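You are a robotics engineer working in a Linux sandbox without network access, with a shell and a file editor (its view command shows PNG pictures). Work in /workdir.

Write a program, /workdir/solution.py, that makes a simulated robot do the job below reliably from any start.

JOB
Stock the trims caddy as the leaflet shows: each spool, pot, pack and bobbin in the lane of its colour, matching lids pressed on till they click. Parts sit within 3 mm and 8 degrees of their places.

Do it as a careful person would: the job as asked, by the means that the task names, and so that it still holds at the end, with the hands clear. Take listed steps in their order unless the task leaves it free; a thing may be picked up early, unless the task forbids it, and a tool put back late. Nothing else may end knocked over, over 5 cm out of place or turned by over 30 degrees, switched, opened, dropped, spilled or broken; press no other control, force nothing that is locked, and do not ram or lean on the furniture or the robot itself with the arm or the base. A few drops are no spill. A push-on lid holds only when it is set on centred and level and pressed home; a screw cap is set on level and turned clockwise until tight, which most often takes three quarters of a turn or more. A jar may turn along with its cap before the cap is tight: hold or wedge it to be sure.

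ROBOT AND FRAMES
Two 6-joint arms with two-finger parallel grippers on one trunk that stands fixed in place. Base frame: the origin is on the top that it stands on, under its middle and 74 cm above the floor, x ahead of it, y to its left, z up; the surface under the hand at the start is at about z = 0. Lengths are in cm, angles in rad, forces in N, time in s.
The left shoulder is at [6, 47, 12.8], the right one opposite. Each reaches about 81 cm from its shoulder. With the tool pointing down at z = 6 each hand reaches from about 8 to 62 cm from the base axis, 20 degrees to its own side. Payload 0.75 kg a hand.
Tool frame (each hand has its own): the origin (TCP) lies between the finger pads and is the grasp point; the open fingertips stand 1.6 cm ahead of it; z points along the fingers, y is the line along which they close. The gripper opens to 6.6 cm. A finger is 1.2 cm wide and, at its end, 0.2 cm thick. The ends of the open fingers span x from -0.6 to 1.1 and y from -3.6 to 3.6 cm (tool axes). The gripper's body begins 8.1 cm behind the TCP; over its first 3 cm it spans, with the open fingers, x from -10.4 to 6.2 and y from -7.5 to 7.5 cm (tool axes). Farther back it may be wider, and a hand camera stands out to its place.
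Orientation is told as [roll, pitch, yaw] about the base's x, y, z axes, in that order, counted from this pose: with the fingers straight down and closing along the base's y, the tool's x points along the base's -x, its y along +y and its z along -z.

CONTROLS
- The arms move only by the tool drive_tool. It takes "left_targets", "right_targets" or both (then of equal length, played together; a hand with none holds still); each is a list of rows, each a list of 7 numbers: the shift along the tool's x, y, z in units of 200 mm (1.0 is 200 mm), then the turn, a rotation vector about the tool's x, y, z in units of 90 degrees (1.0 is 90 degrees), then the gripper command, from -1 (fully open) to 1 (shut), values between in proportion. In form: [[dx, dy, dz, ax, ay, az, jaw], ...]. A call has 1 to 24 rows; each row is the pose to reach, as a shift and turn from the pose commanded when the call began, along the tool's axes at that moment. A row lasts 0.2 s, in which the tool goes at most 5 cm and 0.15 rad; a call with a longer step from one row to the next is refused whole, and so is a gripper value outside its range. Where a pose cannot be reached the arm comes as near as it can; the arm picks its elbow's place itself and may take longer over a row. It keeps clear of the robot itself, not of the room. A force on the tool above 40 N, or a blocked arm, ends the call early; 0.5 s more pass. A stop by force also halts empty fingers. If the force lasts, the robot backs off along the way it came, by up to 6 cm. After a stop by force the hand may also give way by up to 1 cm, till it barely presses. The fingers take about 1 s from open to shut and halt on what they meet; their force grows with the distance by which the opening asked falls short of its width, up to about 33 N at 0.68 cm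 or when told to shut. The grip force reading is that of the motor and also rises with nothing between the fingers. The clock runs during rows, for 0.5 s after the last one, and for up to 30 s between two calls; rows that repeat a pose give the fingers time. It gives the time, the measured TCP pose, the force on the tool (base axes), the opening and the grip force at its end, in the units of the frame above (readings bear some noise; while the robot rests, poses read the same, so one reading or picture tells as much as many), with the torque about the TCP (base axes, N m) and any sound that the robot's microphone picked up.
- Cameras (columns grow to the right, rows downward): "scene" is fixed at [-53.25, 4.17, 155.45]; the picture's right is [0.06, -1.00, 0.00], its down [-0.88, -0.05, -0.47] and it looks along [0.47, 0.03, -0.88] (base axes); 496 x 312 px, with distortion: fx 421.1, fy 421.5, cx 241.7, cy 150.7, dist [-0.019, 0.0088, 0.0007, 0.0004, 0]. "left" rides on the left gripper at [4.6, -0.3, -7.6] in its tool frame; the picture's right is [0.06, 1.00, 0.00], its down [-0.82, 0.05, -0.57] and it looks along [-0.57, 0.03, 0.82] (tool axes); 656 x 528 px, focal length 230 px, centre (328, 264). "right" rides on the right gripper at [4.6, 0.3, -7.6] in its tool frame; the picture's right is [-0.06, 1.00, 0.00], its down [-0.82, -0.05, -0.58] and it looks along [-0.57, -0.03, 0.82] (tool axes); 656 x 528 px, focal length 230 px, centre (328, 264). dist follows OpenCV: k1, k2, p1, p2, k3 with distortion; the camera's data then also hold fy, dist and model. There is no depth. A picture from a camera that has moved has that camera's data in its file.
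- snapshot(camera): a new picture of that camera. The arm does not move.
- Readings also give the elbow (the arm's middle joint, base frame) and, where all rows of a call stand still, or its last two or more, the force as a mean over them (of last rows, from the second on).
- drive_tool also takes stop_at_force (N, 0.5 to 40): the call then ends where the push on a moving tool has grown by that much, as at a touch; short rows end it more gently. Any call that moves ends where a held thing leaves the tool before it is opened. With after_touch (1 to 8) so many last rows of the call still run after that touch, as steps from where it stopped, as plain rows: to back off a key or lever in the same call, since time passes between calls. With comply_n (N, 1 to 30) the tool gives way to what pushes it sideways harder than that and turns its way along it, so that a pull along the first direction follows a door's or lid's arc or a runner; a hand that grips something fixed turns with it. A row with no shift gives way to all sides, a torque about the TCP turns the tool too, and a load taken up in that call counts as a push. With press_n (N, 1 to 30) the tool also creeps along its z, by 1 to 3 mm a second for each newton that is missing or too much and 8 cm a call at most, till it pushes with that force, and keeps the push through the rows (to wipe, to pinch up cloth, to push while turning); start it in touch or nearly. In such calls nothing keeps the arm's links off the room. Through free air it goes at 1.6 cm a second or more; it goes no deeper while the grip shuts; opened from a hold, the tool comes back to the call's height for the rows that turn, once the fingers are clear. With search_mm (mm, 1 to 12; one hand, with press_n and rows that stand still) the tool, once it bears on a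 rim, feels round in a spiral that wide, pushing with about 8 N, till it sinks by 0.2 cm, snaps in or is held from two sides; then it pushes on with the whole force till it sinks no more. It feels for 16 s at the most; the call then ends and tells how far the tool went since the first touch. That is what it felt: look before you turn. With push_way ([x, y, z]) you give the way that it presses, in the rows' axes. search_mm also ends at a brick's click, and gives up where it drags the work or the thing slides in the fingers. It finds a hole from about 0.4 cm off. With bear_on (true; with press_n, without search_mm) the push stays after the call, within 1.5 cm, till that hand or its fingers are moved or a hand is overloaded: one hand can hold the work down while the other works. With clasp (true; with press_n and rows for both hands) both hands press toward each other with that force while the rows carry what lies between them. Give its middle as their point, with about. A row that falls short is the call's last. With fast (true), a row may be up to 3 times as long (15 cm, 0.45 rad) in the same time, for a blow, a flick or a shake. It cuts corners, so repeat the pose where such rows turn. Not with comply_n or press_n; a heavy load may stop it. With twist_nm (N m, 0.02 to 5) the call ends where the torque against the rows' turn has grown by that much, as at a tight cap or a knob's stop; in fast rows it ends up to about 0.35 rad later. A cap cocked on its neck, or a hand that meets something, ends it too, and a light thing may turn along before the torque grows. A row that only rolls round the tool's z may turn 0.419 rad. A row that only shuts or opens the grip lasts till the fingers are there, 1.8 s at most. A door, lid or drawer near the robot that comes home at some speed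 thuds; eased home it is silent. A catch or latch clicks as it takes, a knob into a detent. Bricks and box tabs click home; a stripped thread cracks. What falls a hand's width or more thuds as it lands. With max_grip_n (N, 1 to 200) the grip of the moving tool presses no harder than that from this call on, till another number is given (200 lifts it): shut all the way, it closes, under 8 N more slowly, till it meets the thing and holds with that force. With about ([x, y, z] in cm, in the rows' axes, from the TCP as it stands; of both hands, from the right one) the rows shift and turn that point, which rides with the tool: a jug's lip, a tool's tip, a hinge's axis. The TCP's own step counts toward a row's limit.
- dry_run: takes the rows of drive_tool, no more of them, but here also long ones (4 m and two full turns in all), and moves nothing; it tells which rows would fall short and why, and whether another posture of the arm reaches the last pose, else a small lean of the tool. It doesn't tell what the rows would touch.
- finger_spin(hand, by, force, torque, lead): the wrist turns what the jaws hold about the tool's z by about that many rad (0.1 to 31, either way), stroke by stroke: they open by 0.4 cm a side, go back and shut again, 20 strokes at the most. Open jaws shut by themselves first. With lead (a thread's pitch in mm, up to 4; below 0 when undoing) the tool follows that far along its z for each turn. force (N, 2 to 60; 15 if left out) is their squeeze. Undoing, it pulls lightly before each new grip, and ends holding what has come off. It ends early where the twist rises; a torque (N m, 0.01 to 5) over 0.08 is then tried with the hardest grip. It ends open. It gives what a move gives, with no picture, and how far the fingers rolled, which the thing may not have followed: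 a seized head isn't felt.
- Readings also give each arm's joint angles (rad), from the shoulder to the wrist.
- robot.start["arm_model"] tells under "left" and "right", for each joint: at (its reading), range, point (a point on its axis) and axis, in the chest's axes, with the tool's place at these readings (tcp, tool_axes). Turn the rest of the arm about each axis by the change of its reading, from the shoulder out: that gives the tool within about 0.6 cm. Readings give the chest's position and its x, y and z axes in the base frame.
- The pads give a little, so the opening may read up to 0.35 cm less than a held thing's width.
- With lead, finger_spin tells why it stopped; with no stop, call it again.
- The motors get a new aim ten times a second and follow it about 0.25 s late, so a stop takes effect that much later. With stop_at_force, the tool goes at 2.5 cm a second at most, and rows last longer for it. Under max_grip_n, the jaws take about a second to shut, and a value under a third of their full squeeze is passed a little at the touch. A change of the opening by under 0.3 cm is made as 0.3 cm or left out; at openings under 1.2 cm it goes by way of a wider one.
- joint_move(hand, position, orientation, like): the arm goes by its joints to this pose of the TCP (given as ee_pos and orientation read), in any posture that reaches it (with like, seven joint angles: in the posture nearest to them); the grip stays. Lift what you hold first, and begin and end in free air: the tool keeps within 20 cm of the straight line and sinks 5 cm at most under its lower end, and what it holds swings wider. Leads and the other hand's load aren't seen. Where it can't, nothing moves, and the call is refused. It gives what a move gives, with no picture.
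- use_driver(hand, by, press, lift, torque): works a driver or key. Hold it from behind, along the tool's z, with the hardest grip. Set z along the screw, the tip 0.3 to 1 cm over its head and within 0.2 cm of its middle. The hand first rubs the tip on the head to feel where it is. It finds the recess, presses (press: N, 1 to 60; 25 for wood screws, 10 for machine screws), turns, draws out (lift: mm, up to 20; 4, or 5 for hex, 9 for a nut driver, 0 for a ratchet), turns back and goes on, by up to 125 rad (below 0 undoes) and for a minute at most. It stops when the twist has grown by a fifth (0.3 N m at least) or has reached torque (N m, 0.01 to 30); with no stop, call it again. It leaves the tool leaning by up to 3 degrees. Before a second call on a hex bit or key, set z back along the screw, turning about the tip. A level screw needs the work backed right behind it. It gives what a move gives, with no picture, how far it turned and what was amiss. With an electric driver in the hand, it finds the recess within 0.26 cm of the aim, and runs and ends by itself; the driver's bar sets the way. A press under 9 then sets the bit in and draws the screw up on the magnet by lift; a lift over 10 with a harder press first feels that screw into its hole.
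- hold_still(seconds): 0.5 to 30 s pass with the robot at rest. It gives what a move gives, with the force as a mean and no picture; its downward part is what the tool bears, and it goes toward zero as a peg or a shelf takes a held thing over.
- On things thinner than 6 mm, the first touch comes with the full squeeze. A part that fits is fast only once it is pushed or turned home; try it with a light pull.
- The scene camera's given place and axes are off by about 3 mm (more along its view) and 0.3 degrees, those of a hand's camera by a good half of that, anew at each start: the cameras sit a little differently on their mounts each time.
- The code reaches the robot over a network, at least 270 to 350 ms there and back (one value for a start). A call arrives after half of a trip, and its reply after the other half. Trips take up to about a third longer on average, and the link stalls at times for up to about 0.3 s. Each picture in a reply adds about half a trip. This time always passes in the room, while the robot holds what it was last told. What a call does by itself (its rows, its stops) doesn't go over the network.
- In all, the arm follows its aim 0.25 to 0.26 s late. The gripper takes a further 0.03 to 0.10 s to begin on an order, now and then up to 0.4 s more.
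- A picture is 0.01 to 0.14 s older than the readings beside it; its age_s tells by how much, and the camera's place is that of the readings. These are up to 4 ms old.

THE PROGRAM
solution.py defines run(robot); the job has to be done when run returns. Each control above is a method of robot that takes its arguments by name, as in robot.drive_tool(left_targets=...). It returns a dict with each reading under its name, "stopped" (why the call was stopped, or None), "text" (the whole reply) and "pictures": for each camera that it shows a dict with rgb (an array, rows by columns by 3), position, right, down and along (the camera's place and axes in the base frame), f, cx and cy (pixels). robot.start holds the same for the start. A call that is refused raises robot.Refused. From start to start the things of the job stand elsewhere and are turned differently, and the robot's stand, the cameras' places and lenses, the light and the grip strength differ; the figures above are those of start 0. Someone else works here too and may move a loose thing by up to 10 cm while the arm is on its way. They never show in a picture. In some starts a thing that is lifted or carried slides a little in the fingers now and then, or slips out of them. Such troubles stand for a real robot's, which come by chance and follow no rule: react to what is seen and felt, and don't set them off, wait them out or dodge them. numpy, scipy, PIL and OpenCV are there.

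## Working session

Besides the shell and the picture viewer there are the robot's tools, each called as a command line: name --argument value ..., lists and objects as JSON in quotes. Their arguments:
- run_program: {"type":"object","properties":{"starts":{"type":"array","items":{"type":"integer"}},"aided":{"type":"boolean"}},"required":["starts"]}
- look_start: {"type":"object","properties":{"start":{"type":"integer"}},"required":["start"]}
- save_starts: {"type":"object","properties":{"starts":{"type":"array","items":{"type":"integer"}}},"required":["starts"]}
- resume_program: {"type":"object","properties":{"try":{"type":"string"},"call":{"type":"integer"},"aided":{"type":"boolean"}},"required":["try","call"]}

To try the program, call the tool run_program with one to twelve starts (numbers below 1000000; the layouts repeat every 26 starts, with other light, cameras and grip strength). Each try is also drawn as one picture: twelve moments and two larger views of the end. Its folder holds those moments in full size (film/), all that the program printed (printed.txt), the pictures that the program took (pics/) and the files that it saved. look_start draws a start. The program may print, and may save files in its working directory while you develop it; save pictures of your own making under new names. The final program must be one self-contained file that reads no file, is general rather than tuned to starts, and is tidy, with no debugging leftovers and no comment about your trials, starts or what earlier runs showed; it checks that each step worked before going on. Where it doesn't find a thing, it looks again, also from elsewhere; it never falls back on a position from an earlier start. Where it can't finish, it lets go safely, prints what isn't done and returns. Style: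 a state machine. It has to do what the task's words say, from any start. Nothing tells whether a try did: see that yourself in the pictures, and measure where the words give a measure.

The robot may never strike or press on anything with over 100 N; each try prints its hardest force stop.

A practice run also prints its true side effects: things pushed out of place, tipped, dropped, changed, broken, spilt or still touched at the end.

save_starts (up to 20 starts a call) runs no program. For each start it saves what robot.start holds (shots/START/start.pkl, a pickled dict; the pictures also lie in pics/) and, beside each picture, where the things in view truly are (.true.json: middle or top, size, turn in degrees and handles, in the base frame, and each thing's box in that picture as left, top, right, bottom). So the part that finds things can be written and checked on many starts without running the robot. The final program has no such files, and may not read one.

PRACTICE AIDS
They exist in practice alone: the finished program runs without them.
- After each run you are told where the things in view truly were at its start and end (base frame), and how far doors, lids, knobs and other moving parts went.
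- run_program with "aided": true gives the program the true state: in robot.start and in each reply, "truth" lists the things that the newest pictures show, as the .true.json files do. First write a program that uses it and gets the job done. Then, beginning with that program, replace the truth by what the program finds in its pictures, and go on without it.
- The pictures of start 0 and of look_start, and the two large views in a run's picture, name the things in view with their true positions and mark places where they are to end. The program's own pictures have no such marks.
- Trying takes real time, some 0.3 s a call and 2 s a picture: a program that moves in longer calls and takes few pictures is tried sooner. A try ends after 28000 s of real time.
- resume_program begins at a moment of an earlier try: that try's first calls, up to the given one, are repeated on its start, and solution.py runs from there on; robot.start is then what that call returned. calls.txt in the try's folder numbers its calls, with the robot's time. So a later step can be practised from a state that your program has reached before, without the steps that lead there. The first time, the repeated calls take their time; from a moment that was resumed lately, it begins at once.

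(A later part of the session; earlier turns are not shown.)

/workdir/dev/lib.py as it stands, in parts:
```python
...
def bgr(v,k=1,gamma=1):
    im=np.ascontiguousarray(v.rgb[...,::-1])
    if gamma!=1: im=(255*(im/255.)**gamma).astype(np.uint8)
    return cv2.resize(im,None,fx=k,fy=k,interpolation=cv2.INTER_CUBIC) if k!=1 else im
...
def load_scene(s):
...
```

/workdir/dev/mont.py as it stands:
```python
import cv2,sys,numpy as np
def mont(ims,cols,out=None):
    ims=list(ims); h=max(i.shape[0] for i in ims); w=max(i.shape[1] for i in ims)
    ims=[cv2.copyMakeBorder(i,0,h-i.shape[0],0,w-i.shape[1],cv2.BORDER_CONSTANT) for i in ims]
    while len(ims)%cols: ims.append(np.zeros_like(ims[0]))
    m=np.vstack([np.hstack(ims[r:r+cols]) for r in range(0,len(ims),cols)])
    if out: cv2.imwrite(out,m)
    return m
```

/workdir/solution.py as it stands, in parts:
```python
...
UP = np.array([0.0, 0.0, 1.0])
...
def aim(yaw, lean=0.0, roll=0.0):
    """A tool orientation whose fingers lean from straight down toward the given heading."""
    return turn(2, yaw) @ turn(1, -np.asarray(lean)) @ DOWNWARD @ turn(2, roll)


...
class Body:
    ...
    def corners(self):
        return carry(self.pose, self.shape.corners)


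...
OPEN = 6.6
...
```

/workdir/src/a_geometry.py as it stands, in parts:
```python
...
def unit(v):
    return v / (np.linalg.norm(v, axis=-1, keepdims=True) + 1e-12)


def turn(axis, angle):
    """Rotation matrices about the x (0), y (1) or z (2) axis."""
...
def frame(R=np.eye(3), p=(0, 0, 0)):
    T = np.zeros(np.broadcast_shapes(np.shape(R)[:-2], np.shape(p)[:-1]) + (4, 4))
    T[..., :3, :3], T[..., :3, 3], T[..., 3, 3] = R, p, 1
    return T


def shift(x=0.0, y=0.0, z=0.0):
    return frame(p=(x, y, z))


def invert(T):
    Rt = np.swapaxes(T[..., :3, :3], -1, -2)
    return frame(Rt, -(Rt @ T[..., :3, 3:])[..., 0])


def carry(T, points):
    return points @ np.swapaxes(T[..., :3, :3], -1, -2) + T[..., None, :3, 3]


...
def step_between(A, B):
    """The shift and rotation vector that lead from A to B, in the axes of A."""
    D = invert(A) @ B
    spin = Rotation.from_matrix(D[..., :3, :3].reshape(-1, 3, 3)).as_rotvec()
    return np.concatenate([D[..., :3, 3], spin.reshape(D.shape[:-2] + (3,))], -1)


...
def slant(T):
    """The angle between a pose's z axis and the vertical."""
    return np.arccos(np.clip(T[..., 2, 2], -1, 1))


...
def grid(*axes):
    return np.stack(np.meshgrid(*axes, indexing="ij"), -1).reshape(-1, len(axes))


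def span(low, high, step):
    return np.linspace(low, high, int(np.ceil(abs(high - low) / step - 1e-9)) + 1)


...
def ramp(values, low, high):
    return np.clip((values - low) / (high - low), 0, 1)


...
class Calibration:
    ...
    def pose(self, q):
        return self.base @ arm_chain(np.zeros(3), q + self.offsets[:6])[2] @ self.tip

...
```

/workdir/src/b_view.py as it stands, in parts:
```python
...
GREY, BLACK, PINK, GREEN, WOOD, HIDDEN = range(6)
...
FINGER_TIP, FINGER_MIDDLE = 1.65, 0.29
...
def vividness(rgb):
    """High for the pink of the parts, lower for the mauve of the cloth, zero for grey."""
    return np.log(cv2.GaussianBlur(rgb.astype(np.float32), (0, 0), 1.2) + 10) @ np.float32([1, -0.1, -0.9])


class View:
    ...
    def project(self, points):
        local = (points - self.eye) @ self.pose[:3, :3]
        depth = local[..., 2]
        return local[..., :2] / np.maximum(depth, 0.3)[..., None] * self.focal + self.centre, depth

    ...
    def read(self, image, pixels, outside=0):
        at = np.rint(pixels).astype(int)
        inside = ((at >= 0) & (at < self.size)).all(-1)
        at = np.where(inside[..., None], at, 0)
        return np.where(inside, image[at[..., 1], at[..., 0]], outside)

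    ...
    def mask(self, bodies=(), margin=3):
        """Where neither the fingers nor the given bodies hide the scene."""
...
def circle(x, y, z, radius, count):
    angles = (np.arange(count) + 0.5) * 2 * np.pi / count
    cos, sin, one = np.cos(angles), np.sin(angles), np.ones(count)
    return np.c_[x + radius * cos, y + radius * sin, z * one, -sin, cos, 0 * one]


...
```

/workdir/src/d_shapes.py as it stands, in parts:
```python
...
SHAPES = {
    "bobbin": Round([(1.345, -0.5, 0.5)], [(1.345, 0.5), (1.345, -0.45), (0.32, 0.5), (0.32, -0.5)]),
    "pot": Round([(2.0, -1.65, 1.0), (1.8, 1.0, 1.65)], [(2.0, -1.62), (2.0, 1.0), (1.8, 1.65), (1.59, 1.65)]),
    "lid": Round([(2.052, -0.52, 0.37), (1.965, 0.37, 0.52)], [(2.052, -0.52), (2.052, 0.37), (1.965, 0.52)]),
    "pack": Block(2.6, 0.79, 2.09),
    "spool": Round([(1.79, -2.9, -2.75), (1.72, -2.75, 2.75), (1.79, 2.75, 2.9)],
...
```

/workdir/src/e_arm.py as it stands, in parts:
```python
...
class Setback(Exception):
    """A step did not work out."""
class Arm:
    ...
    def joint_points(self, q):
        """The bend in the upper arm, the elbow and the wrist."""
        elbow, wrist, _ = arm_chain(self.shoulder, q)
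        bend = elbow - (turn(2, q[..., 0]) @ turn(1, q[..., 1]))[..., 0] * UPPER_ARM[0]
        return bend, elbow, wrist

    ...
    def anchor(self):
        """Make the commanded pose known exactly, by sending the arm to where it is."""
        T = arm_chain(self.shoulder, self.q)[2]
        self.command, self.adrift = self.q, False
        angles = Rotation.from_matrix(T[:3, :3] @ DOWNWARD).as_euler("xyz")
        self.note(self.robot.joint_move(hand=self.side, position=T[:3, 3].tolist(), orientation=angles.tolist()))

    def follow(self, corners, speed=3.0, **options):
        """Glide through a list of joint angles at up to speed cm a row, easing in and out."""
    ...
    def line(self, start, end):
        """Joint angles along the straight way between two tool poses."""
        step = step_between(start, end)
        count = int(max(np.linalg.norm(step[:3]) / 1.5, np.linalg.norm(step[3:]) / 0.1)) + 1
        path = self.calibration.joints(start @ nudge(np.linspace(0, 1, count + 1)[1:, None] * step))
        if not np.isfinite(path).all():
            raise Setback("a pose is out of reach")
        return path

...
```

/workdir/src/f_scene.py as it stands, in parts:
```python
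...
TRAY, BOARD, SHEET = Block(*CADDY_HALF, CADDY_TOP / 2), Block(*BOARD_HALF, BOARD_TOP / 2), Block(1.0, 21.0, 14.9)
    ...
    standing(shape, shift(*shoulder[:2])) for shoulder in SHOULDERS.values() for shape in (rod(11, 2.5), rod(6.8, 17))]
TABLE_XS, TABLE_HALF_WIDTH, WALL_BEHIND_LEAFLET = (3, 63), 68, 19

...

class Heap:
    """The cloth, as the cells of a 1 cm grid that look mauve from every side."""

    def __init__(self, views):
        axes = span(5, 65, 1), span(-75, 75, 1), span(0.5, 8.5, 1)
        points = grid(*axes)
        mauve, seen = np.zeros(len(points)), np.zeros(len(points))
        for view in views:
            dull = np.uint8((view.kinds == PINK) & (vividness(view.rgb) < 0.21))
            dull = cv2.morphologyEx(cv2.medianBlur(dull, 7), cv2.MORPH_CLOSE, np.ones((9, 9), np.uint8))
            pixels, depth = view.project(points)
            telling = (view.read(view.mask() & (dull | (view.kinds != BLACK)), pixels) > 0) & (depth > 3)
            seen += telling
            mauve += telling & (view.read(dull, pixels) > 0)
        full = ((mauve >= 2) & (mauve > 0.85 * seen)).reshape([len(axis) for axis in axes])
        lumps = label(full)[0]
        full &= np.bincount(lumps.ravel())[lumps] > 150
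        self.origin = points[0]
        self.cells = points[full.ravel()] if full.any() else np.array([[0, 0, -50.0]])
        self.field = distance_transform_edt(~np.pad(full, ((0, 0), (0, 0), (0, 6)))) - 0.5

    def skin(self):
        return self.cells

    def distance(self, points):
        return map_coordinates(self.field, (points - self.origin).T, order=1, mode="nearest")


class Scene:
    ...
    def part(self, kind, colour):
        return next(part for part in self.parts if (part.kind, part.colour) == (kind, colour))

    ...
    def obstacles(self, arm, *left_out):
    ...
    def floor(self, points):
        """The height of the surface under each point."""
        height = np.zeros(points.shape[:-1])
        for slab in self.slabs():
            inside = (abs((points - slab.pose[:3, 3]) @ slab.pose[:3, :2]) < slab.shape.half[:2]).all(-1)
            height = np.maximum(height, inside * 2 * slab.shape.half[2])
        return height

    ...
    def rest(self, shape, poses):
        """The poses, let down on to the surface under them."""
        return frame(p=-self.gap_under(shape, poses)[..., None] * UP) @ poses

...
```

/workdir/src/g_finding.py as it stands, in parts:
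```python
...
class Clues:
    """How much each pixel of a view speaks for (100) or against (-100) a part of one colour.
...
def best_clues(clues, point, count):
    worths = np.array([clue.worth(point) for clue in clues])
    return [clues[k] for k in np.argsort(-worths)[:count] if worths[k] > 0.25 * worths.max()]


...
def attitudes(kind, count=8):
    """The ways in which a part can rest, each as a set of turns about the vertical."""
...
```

```bash
cd /workdir && cat > src/h_planning.py <<'E'


# ---------------------------------------------------------------- planning grasps and paths

JOINT_LIMITS = np.array([[-2.9, -0.75, 0.25, -2.9, 0.2, -2.9], [2.9, 1.15, 2.8, 2.9, 2.12, 2.9]])
# A finger's sections: z, least and greatest x, least and greatest distance outside the pad.
FINGER_SECTIONS = np.array([[-8.1, -2.3, 2.8, 0.2, 2.7], [-5.5, -2.4, 3.1, 0.4, 2.7], [-4.0, -2.15, 2.4, 0.5, 2.5],
                            [-3.0, -1.8, 1.9, 0.4, 2.2], [-1.0, -1.11, 1.33, 0.25, 1.41], [1.67, -0.18, 0.77, 0, 0.3]])
GRIP_HEIGHTS = {"bobbin": (0.1,), "pot": (0.4,), "lid": (0.1,), "pack": (1.0, 0.0), "spool": (1.7, 0.5)}
STANDOFF, TRANSFER = 7.5, 6.0


def hand_model():
    """Points all over the shut hand, the way each goes as it opens, and how far each should keep from things."""
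    finger = []
    for z in (1.67, 1.1, 0.5, -0.2, -1, -2, -3, -4, -5.5, -7):
        near, far, inner, outer = (np.interp(z, FINGER_SECTIONS[:, 0], column) for column in FINGER_SECTIONS[:, 1:].T)
        finger.append(grid(np.linspace(near, far, 3), [inner, outer], [z]))
    finger = np.vstack(finger)
    body = np.vstack([grid(span(low[0], high[0], 2.3), span(low[1], high[1], 2.3), [low[2], high[2]])
                      for low, high in HAND_BOXES])
    points = np.vstack([finger, finger * (1, -1, 1), body])
    ways = np.repeat([0.5, -0.5, 0], [len(finger), len(finger), len(body)])[:, None] * (0, 1, 0)
    return points, ways, 0.12 + 0.08 * (FINGER_TIP - points[:, 2])


HAND_POINTS, HAND_WAYS, HAND_MARGINS = hand_model()


def room(points, margins, bodies, cap):
    """For the table and each body near, the least spare distance of each set of points, up to cap."""
    spare = [np.minimum((points[..., 2] - margins).min(1), cap)]
    reach = cap + margins.max()
    lows, highs = points.min(0) - reach, points.max(0) + reach
    for body in bodies:
        skin = body.skin()
        near = ((lows < skin.max(0)) & (highs > skin.min(0))).all(1)
        if near.any():
            spare.append(np.minimum((body.distance(points[:, near]) - margins[near]).min(1), cap))
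    return spare


def clearances(arm, q, openings, bodies, cap, load=None):
    """The room that the hand, the arm and the points of a load have at each set of joint angles."""
    tools = arm.calibration.pose(q)
    hand = carry(tools, HAND_POINTS + np.reshape(openings, (-1, 1, 1)) * HAND_WAYS)
    bend, elbow, wrist = arm.joint_points(q)
    limbs = np.stack([bend] + [elbow + share * (wrist - elbow) for share in np.linspace(0, 1, 6)], 1)
    spare = room(hand, HAND_MARGINS, bodies, cap) + room(limbs, np.r_[6.5, [4.5] * 6], bodies, cap)
    if load is not None:
        spare += room(carry(tools, load), np.zeros(len(load)), bodies, cap)
    return np.array(spare)


def strain(q):
    """How ill a posture suits fine work; infinite where the joints cannot go."""
    _, lift, elbow, roll, bend, twist = np.moveaxis(q, -1, 0)
    excesses = [(0.75 - elbow) / 0.3, (-0.2 - lift) / 0.25, (0.7 - bend) / 0.3, (bend - 1.85) / 0.2, abs(roll) / 1.5,
                abs(twist) / 2.2]
    inside = ((q > JOINT_LIMITS[0]) & (q < JOINT_LIMITS[1])).all(-1)
    return np.where(inside, sum(np.maximum(excess, 0) ** 2 for excess in excesses), np.inf)


@dataclass
class Grips:
    """Ways to hold a part: the tool's pose in the part's frame, the width held and how little each is liked."""

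    poses: np.ndarray
    widths: np.ndarray
    costs: np.ndarray

    @classmethod
    def of(cls, kind):
        rows = []
        leans = np.radians([10, 20, 30, 38, 45, 52, 60, 70, 80, 90, 120, 135])
        for axis, height, lean, depth in product((1, 0) if kind == "pack" else (1,), GRIP_HEIGHTS[kind],
                                                 np.r_[0, leans, -leans], (1.3, 0.75)):
            steep = abs(lean) > 0.6
            if steep or depth > 1:
                R = aim((1 - axis) * np.pi / 2, lean)
                cost = 0.5 * (axis == 0) + 0.5 * (height != GRIP_HEIGHTS[kind][0]) + 1.5 * (steep and depth > 1)
                rows.append((frame(R, height * UP - R @ (FINGER_MIDDLE, 0, depth)), 2 * SHAPES[kind].half[axis], cost))
        return cls(*map(np.array, zip(*rows)))

    def single(self, index):
        return Grips(self.poses[[index]], self.widths[[index]], self.costs[[index]])

    def openings(self):
        return np.minimum(self.widths + 1.4, OPEN)


def symmetries(kind):
    """The turns that leave a part looking the same."""
    turns = turn(2, np.arange(2) * np.pi if kind == "pack" else np.arange(24) * np.pi / 12)
    return frame(np.vstack([turns, OVER @ turns]) if kind in ("bobbin", "spool") else turns)


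def reach_for(scene, arm, part, pose, grips, seating=False, shunned=()):
    """For each grip, the cost of the best tool pose at which it holds the part so posed, and the part's turn for it."""
    turned = pose @ symmetries(part.kind)
    tools = turned[None] @ grips.poses[:, None]
    leans = np.pi - slant(tools)
    costs = np.where(leans < 1.3, (leans / 0.8) ** 2, np.inf)
    if seating:
        costs += (leans / 0.5) ** 2 + (np.maximum(leans - 0.5, 0) / 0.12) ** 2
    for failed in shunned:
        costs += 3 * np.exp(-(step_between(failed, tools) ** 2 / np.repeat([9, 0.2], 3)).sum(-1))
    live = np.nonzero(np.isfinite(costs))
    T = tools[live]
    joints = [arm.calibration.joints(poses) for poses in (T, T @ shift(z=-STANDOFF), shift(z=STANDOFF) @ T)]
    unbroken = np.ptp(joints, axis=0).max(-1) < 1.0
    costs[live] += np.where(unbroken, strain(joints[0]) + 0.2 * (strain(joints[1]) + strain(joints[2])), np.inf)
    q, live = joints[0][np.isfinite(costs[live])], np.nonzero(np.isfinite(costs))
    if len(q):
        spare = clearances(arm, q, grips.openings()[live[0]], scene.obstacles(arm, part), 0.7)
        crowding = 2 * ramp(spare, 0.7, 0) ** 2 + 30 * np.maximum(-spare, 0)
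        costs[live] += np.where(spare.min(0) > -0.35, crowding.sum(0), np.inf)
    return costs.min(1), turned[costs.argmin(1)]


def free_spots(scene, part, near, count):
    """Clear, level places to set a part down, close to the given points and spread apart."""
    spots = grid(span(12, 48, 2), span(-48, 48, 2), [0.0])
    floors = scene.floor(spots[:, None] + circle(0, 0, 0, 4.2, 12)[:, :3])
    spots[:, 2] = floors[:, 0]
    bodies = scene.obstacles(scene.arms[0], part)
    spare = np.min([body.distance(spots + 1.0 * UP) for body in bodies if body.shape is not BOARD], 0)
    costs = sum(np.linalg.norm(spots - point, axis=1) for point in near) - 2 * np.minimum(spare, 10)
    costs[(np.ptp(floors, axis=1) > 0) | (spare < 5.5)] = np.inf
    chosen = []
    while len(chosen) < count and np.isfinite(costs).any():
        chosen.append(spots[costs.argmin()])
        costs[np.linalg.norm(spots - chosen[-1], axis=1) < 9] = np.inf
    return chosen


def resting_poses(scene, part, spots, upright):
    turns = attitudes(part.kind, 4)[0 if upright else 1]
    if part.kind == "pack" and not upright:
        turns = np.vstack([turns, turn(2, np.pi) @ turns])
    return [scene.rest(part.shape, frame(R, spot)) for spot in spots for R in turns]


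@dataclass
class Move:
    """Which arm takes a part with which grip, and where it sets it down; rest is None if that is its seat."""

    arm: Arm
    grip: Grips
    start: np.ndarray
    rest: np.ndarray
    cost: float


def plan_move(scene, part):
    """The first move on the cheapest way to a part's seat, by way of rests on the table where that helps."""
    grips, seat = Grips.of(part.kind), scene.caddy.pose @ part.seat

    def options(pose, **details):
        return [reach_for(scene, arm, part, pose, grips, **details) for arm in scene.arms]

    poses = [part.pose, seat]
    stops = [options(part.pose, shunned=part.failed_grasps), options(seat, seating=True)]
    spots = free_spots(scene, part, [part.pose[:3, 3], seat[:3, 3]], 9)
    levels = [], resting_poses(scene, part, spots, True), resting_poses(scene, part, spots[:4], False)
    for moves, rests in enumerate(levels, 1):
        poses += rests
        stops += [options(pose) for pose in rests]
        table = np.array([[costs for costs, _ in stop] for stop in stops])
        links = table[:, None] + table[None] + grips.costs + TRANSFER
        onward = np.where(np.arange(len(stops)) == 1, 0, np.inf)
        for _ in range(moves):
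            totals = links[0] + onward[:, None, None]
            onward = np.minimum(onward, (links.min((2, 3)) + onward).min(1))
        totals[0] = np.inf
        if totals.min() < (moves + 1) * (TRANSFER + 2):
            break
    if not np.isfinite(totals.min()):
        return None
    stop, arm, grip = np.unravel_index(totals.argmin(), totals.shape)
    return Move(scene.arms[arm], grips.single(grip), stops[0][arm][1][grip], None if stop == 1 else poses[stop], totals.min())


def plan_path(scene, arm, goal, load=None):
    """Legs of joint angles that take the tool up as far as is needed, across and down to the goal."""
    bodies, start, end = scene.obstacles(arm), arm.pose, arm.calibration.joints(goal)
    if not np.isfinite(strain(end)):
        raise Setback("a pose is out of reach")

    def rise(pose, q, height):
        """Joint angles straight up from a pose, as far toward a height as the arm can go."""
        steps = arm.calibration.joints(frame(p=span(0, max(height - pose[2, 3], 0), 1.5)[1:, None] * UP) @ pose)
        path = np.vstack([q, steps])
        good = np.isfinite(strain(steps)) & (abs(np.diff(path, axis=0)).max(1) < 0.25)
        return path[:1 + np.cumprod(good).sum()]

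    def between(*corners):
        return np.vstack([np.linspace(a, b, int(abs(b - a).max() / 0.025) + 2) for a, b in zip(corners, corners[1:])])

    best, lowest = (-np.inf, None), min(start[2, 3], goal[2, 3])
    for tucked, height in product((False, True), lowest + np.array([0, 2, 4, 7, 10, 14, 19])):
        up, down = rise(start, arm.q, height), rise(goal, end, height)[::-1]
        tuck = [np.r_[q[0], 0, 1.3, q[3:]] for q in (up[-1], down[0]) if tucked]
        legs = up, between(up[-1], *tuck, down[0]), down
        ends = clearances(arm, np.array([arm.q, end]), arm.gap, bodies, 1.3, load).min(0)
        spare = [clearances(arm, leg, arm.gap, bodies, 1.3, load).min() for leg in legs]
        slack = min(spare[0] - min(ends[0], 0.4) + 0.15, spare[1] - 1.2, spare[2] - min(ends[1], 0.4) + 0.15)
        best = max(best, (slack, [up[1:], np.array(tuck + [down[0]]), down[1:]]), key=lambda pair: pair[0])
        if slack >= 0:
            break
    if best[0] < -1.0:
        raise Setback("there is no clear path")
    return best[1]


def travel(scene, arm, goal, load=None):
    if arm.adrift:
        arm.anchor()
    for leg in plan_path(scene, arm, goal, load):
        if len(leg):
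            arm.follow(leg - arm.sag)


def vantages(scene, arm, point, count, away):
    """Tool poses from which the camera looks at a point from well apart sides."""
    turns = aim(*grid(np.arange(12) * np.pi / 6, [0.1, 0.35, 0.6], np.arange(4) * np.pi / 2).T)
    tools = frame(turns, point - turns @ (4.0, 0, away - 7.6))
    q = arm.calibration.joints(tools)
    costs = strain(q) + 0.3 * abs(q - arm.q).max(1)
    tools, q, costs = (values[costs < 7] for values in (tools, q, costs))
    if len(q):
        costs[clearances(arm, q, OPEN, scene.obstacles(arm), 2).min(0) < 1.5] = np.inf
    sides, chosen = unit((tools @ arm.mount)[:, :3, 3] - point), []
    while len(chosen) < count and np.isfinite(costs).any():
        best = costs.argmin()
        chosen.append(tools[best])
        costs = costs + 8 * ramp(np.linalg.norm(sides - sides[best], axis=1), 0.7, 0)
    return chosen
E
python - <<'E'
s=open('/workdir/src/f_scene.py').read()
s=s.replace('''        return map_coordinates(self.field, (points - self.origin).T, order=1, mode="nearest")''','''        places = np.moveaxis(np.atleast_2d(points - self.origin), -1, 0)
        return map_coordinates(self.field, places, order=1, cval=10)''').replace('''class Heap:
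    """The cloth, as the cells of a 1 cm grid that look mauve from every side."""
''','''class Heap:
    """The cloth, as the cells of a 1 cm grid that look mauve from every side."""

    shape = None
''').replace("span(0.5, 8.5, 1)","span(0, 9, 1)")
open('/workdir/src/f_scene.py','w').write(s)
E
cat > dev/t_plan.py <<'E'
exec(open('/workdir/dev/lib.py').read())
for s in map(int,sys.argv[1:]):
    sc,vs,T=load_scene(s)
    for p,P in zip(sc.parts,pickle.load(open('dev/parts%d.pkl'%s,'rb'))['poses']): p.pose=P
    out=[]; t0=time.time()
    for p in sc.parts:
        txt=p.name[0]+p.kind[:3]+' '
        for k in range(4):
            t=time.time(); m=plan_move(sc,p)
            if m is None: txt+='NONE'; break
            G=m.start@m.grip.poses[0]; dest=sc.caddy.pose@p.seat if m.rest is None else m.rest
            c,D=reach_for(sc,m.arm,p,dest,m.grip,m.rest is None); H=D[0]@m.grip.poses[0]
            txt+='%s%.0f(%d>%d%s)'%(m.arm.side[0].upper(),m.cost,180-np.degrees(slant(G)),180-np.degrees(slant(H)),'' if m.rest is None else ' at %d,%d|%d'%(*dest[:2,3],np.degrees(slant(dest))))
            a=m.arm; home=a.q
            try:
                plan_path(sc,a,G@shift(z=-STANDOFF)); a.q=a.calibration.joints(shift(z=4)@G); p.pose=None; a.gap=m.grip.widths[0]
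                plan_path(sc,a,shift(z=STANDOFF)@H,carry(invert(m.grip.poses[0]),p.shape.skin))
            except Setback as e: txt+='!%s'%e
            a.q=home; a.gap=OPEN; p.pose=dest
            if m.rest is None: break
        if k or m is None or m.cost>10 or '!' in txt: out.append(txt)
    print(s,round(time.time()-t0),'s','; '.join(out))
E
(python dev/t_plan.py 0 1 3 4 6 > /tmp/o1 2>&1 & python dev/t_plan.py 9 15 17 22 24 > /tmp/o2 2>&1; wait; cat /tmp/o1 /tmp/o2)
```

```text
0 7 s bbob R8(6>10)!there is no clear path; wbob R9(0>0)!there is no clear path; plid R10(20>19)!there is no clear path; ppac L17(38>38)
1 6 s bbob R21(0>0 at 16,-14|0)L12(10>10); pbob R15(20>19); wbob R10(9>10)!there is no clear path; wspo L15(52>38)
3 9 s bbob R11(23>0); wbob R10(0>0); bpac L34(30>30 at 12,16|90)L19(52>38); wspo L16(52>38)
4 6 s bbob R11(0>0); wspo L17(52>38)
6 6 s bbob R16(30>30); pbob L11(28>10); wbob R15(29>30); ppac L20(29>30)
9 10 s bbob R14(9>10); blid R11(20>19); wpac NONE; bspo L18(38>52 at 34,30|0)L6(0>0); pspo L17(7>60 at 44,32|0)L6(10>10)
15 6 s bbob R12(0>0); ppac NONE
17 13 s bbob R13(20>19); pbob R12(20>19); wbob R13(20>19); bpac L35(29>30 at 44,36|90)L16(59>30); ppac L50(45>45 at 16,26|90)L19(52>38); bspo L21(20>70 at 28,-22|0)R6(0>0)
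22 9 s wbob R10(25>0)!there is no clear path; wpac L38(30>30 at 16,28|90)L19(52>38)
24 5 s bbob R11(27>0); wpac L16(38>38)!there is no clear path; bspo L14(52>38)
```

```bash
cd /workdir && cat > /tmp/a.py <<'E'
exec(open('/workdir/dev/lib.py').read())
ims=[]
for s,col in((9,'white'),(15,'pink')):
    sc,vs,T=load_scene(s)
    for p,P in zip(sc.parts,pickle.load(open('dev/parts%d.pkl'%s,'rb'))['poses']): p.pose=P
    p=sc.part('pack',col); c=np.rint(p.pose[:3,3]); C=sc.cloth.cells; print(s,p.pose[:3,3],p.pose[:3,2])
    for x in np.arange(c[0]+6,c[0]-7,-1):
        print('%3d '%x+''.join(('%d'%C[(C[:,0]==x)&(C[:,1]==y),2].max() if ((C[:,0]==x)&(C[:,1]==y)).any() else '.')+('#' if p.distance(np.array([x,y,1.2]))<0 else ' ') for y in np.arange(c[1]+14,c[1]-5,-1)))
    cl=best_clues([Clues(v,col,sc,[]) for v in vs],p.pose[:3,3],5)
    for k in cl[:4]:
        u=np.clip(k.view.project(p.pose[:3,3])[0].astype(int),80,k.view.size-80); ims.append(cv2.resize(bgr(k.view,1,.8)[u[1]-80:u[1]+80,u[0]-80:u[0]+80],None,fx=2,fy=2,interpolation=cv2.INTER_CUBIC))
    ims+=[ims[-1]*0]*(-len(ims)%4)
mont(ims,4,'v/a.png')
sc,vs,T=load_scene(0)
for p,P in zip(sc.parts,pickle.load(open('dev/parts0.pkl','rb'))['poses']): p.pose=P
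p=sc.part('bobbin','white'); m=plan_move(sc,p); G=m.start@m.grip.poses[0]; a=m.arm
for q in (a.q,a.calibration.joints(G@shift(z=-STANDOFF))):
    print(q,[(i,round(float(c),1)) for i,b in enumerate(sc.obstacles(a)) for c in [clearances(a,q[None],OPEN,[b],1.3).min()] if c<1.3])
E
python /tmp/a.py
```

```text
9 [33.09 44.05  1.41] [0.57 0.81 0.11]
 39 8 8 8 9 9 9 9 8 9 9 3 . . . . . . . . 
 38 8 8 9 9 9 9 7 8 8 9 7 . . . . . . . . 
 37 8 9 9 9 9 9 9 7 8 9 9 4 . . . . . . . 
 36 8 9 9 9 9 9 9 9 9 9 9 9 . . .#. . . . 
 35 9 9 9 9 9 9 9 9 9 9 9 9 9 .#.#.#. . . 
 34 9 9 9 9 9 9 9 9 9 9 9 9 8#8#.#.#.#.#. 
 33 8 8 8 9 9 9 9 9 9 9 9 9 9#9#.#.#.#. . 
 32 7 8 8 8 8 9 9 9 9 9 9 9 9#.#.#.#. . . 
 31 7 7 8 8 8 8 8 9 9 9 9 9 9 9#.#.#. . . 
 30 7 7 7 8 8 8 8 8 8 9 9 9 9 9 .#. . . . 
 29 7 7 7 7 7 7 8 8 8 8 8 9 9 9 . . . . . 
 28 6 6 6 6 7 7 7 7 7 8 8 8 8 8 . . . . . 
 27 5 6 6 6 6 6 6 7 7 7 7 7 7 8 . . . . . 
15 [29.58 44.49  0.92] [0.36 0.93 0.12]
 36 8 8 8 9 9 9 9 9 9 9 9 9 6 . . . . . . 
 35 8 8 9 9 9 9 9 9 9 9 9 9 9 8 . . . . . 
 34 7 8 8 8 8 8 9 9 9 9 9 9 9 9 . . . . . 
 33 7 7 7 8 8 8 8 9 9 9 9 9 9 9 . . . . . 
 32 7 7 7 8 8 8 8 8 9 9 9 9 9 9#9#. . . . 
 31 7 7 7 7 8 8 8 8 8 9 9 9 9#9#9#.#.#. . 
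 30 6 6 7 9 9 9 9 8 8 8 8 9 9#9#9#.#. . . 
 29 5 6 6 6 9 9 7 7 7 8 8 8 8#8#9#.#. . . 
 28 4 5 6 6 9 6 6 7 7 7 7 8#8#8#.#.#. . . 
 27 4 5 5 5 8 9 9 9 9 9 9 6 5 .#.#. . . . 
 26 3 4 5 5 9 9 9 9 9 6 8 8 8 . . . . . . 
 25 7 6 6 6 5 5 5 6 6 6 6 6 . . . . . . . 
 24 4 4 4 0 0 0 1 2 3 4 5 6 . . . . . . . 
[ 0.18 -0.31  1.92  0.03  1.54  0.22] []
[ 0.89 -0.3   2.33  0.03  1.14 -0.11] [(6, -2.1)]
```

View /workdir/v/a.png

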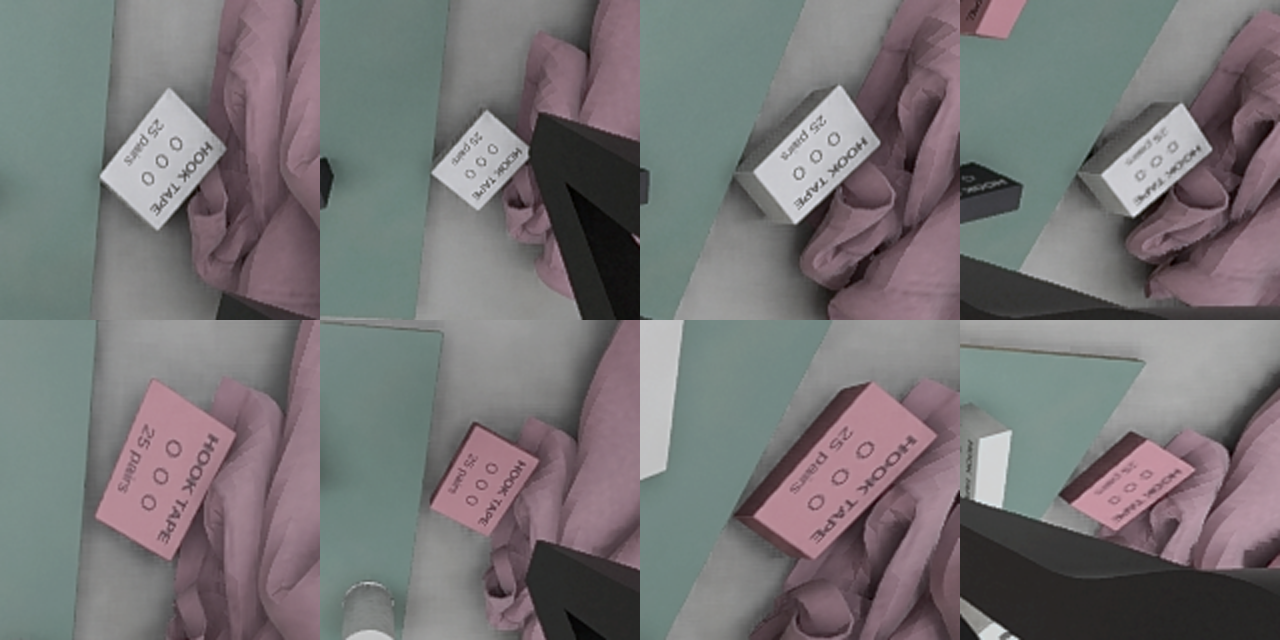

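```bash
cd /workdir && python - <<'E'
s=open('src/f_scene.py').read()
a=s.index('class Heap:'); b=s.index('    def skin(self):')
s=s[:a]+'''class Heap:
    """The cloth: a mound that rises from the patch of table that looks mauve from every side."""

    shape = None

    def __init__(self, views):
        xs, ys, zs = span(0, 70, 1), span(-80, 80, 1), span(0, 14, 1)
        points = grid(xs, ys, [0.5])
        mauve, seen = np.zeros(len(points)), np.zeros(len(points))
        for view in views:
            dull = np.uint8((view.kinds == PINK) & (vividness(view.rgb) < 0.21))
            dull = cv2.morphologyEx(cv2.medianBlur(dull, 7), cv2.MORPH_CLOSE, np.ones((9, 9), np.uint8))
            pixels, depth = view.project(points)
            telling = (view.read(view.mask() & (dull | (view.kinds != BLACK)), pixels) > 0) & (depth > 3)
            seen += telling
            mauve += telling & (view.read(dull, pixels) > 0)
        patch = ((mauve >= 2) & (mauve > 0.8 * seen)).reshape(len(xs), len(ys))
        pieces = label(patch)[0]
        patch &= np.bincount(pieces.ravel())[pieces] > 70
        full = patch[..., None] & (zs <= np.minimum(0.8 * distance_transform_edt(patch), 7)[..., None])
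        self.origin = np.array([xs[0], ys[0], 0])
        self.cells = grid(xs, ys, zs)[full.ravel()] if full.any() else np.array([[0, 0, -50.0]])
        self.field = distance_transform_edt(~full) - 0.3 if full.any() else np.full(full.shape, 10.0)

'''+s[b:]
s=s.replace("(3, 63), 68, 19","(3, 63), 69.5, 19")
open('src/f_scene.py','w').write(s)
s=open('src/h_planning.py').read()
s=s.replace('''def clearances(arm, q''','''def limb_room(arm, q, bodies, cap):
    bend, elbow, wrist = arm.joint_points(q)
    points = np.stack([bend] + [elbow + share * (wrist - elbow) for share in np.linspace(0, 1, 6)], 1)
    return room(points, np.r_[6.5, [4.5] * 6], bodies, cap)


def clearances(arm, q''')
s=s.replace('''    bend, elbow, wrist = arm.joint_points(q)
    limbs = np.stack([bend] + [elbow + share * (wrist - elbow) for share in np.linspace(0, 1, 6)], 1)
    spare = room(hand, HAND_MARGINS, bodies, cap) + room(limbs, np.r_[6.5, [4.5] * 6], bodies, cap)''','''    spare = room(hand, HAND_MARGINS, bodies, cap) + limb_room(arm, q, bodies, cap)''')
s=s.replace('''    joints = [arm.calibration.joints(poses) for poses in (T, T @ shift(z=-STANDOFF), shift(z=STANDOFF) @ T)]''','''    joints = arm.calibration.joints(np.array([T, T @ shift(z=-STANDOFF), shift(z=STANDOFF) @ T]))''')
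s=s.replace('''    q, live = joints[0][np.isfinite(costs[live])], np.nonzero(np.isfinite(costs))
    if len(q):
        spare = clearances(arm, q, grips.openings()[live[0]], scene.obstacles(arm, part), 0.7)
''','''    joints, live = joints[:, np.isfinite(costs[live])], np.nonzero(np.isfinite(costs))
    if joints.size:
        bodies = scene.obstacles(arm, part)
        spare = np.vstack([clearances(arm, joints[0], grips.openings()[live[0]], bodies, 0.7)]
                          + [np.array(limb_room(arm, q, bodies, 1.7)) - 1 for q in joints[1:]])
''')
s=s.replace('"pack": (1.0, 0.0)','"pack": (1.0, 0.0, -1.0)').replace("0.5 * (height != GRIP_HEIGHTS[kind][0])","0.7 * (GRIP_HEIGHTS[kind][0] - height)")
open('src/h_planning.py','w').write(s)
E
(python dev/t_plan.py 0 1 3 4 6 > /tmp/o1 2>&1 & python dev/t_plan.py 9 15 17 22 24 > /tmp/o2 2>&1; wait; cat /tmp/o1 /tmp/o2)
```

```text
0 5 s bbob R12(9>19); wbob R11(10>10); plid R10(19>19)
1 6 s bbob R21(0>0 at 16,-14|0)L12(10>10); pbob R15(20>19); wbob R10(10>10); wspo L16(52>38)
3 11 s bbob R11(23>0); wbob R10(0>0); bpac L28(0>0 at 12,16|90)L18(52>38); wspo L16(52>38)
4 6 s bbob R11(0>0); wspo L17(52>38)
6 5 s bbob R16(30>30); pbob L11(28>10); wbob R15(29>30)
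9 10 s bbob R14(9>10); blid R11(20>19); wpac L19(33>52 at 14,-12|0)R6(0>0); bspo L18(38>52 at 34,30|0)L6(0>0); pspo L17(7>60 at 44,32|0)L6(10>10)
15 7 s bbob R12(0>0); ppac L18(22>59 at 30,-22|0)R6(0>0)
17 12 s bbob R13(20>19); pbob R12(20>19); wbob R13(20>19); bpac L28(0>0 at 44,36|90)L16(59>30); ppac L32(19>70 at 34,36|0)L6(0>0); bspo L21(20>70 at 28,-22|0)R6(0>0)
22 7 s wpac L18(29>59 at 36,-22|0)R6(0>0)
24 7 s bbob R11(27>0); wpac L12(0>0 at 14,-6|0)R6(0>0); bspo L14(52>38)
```

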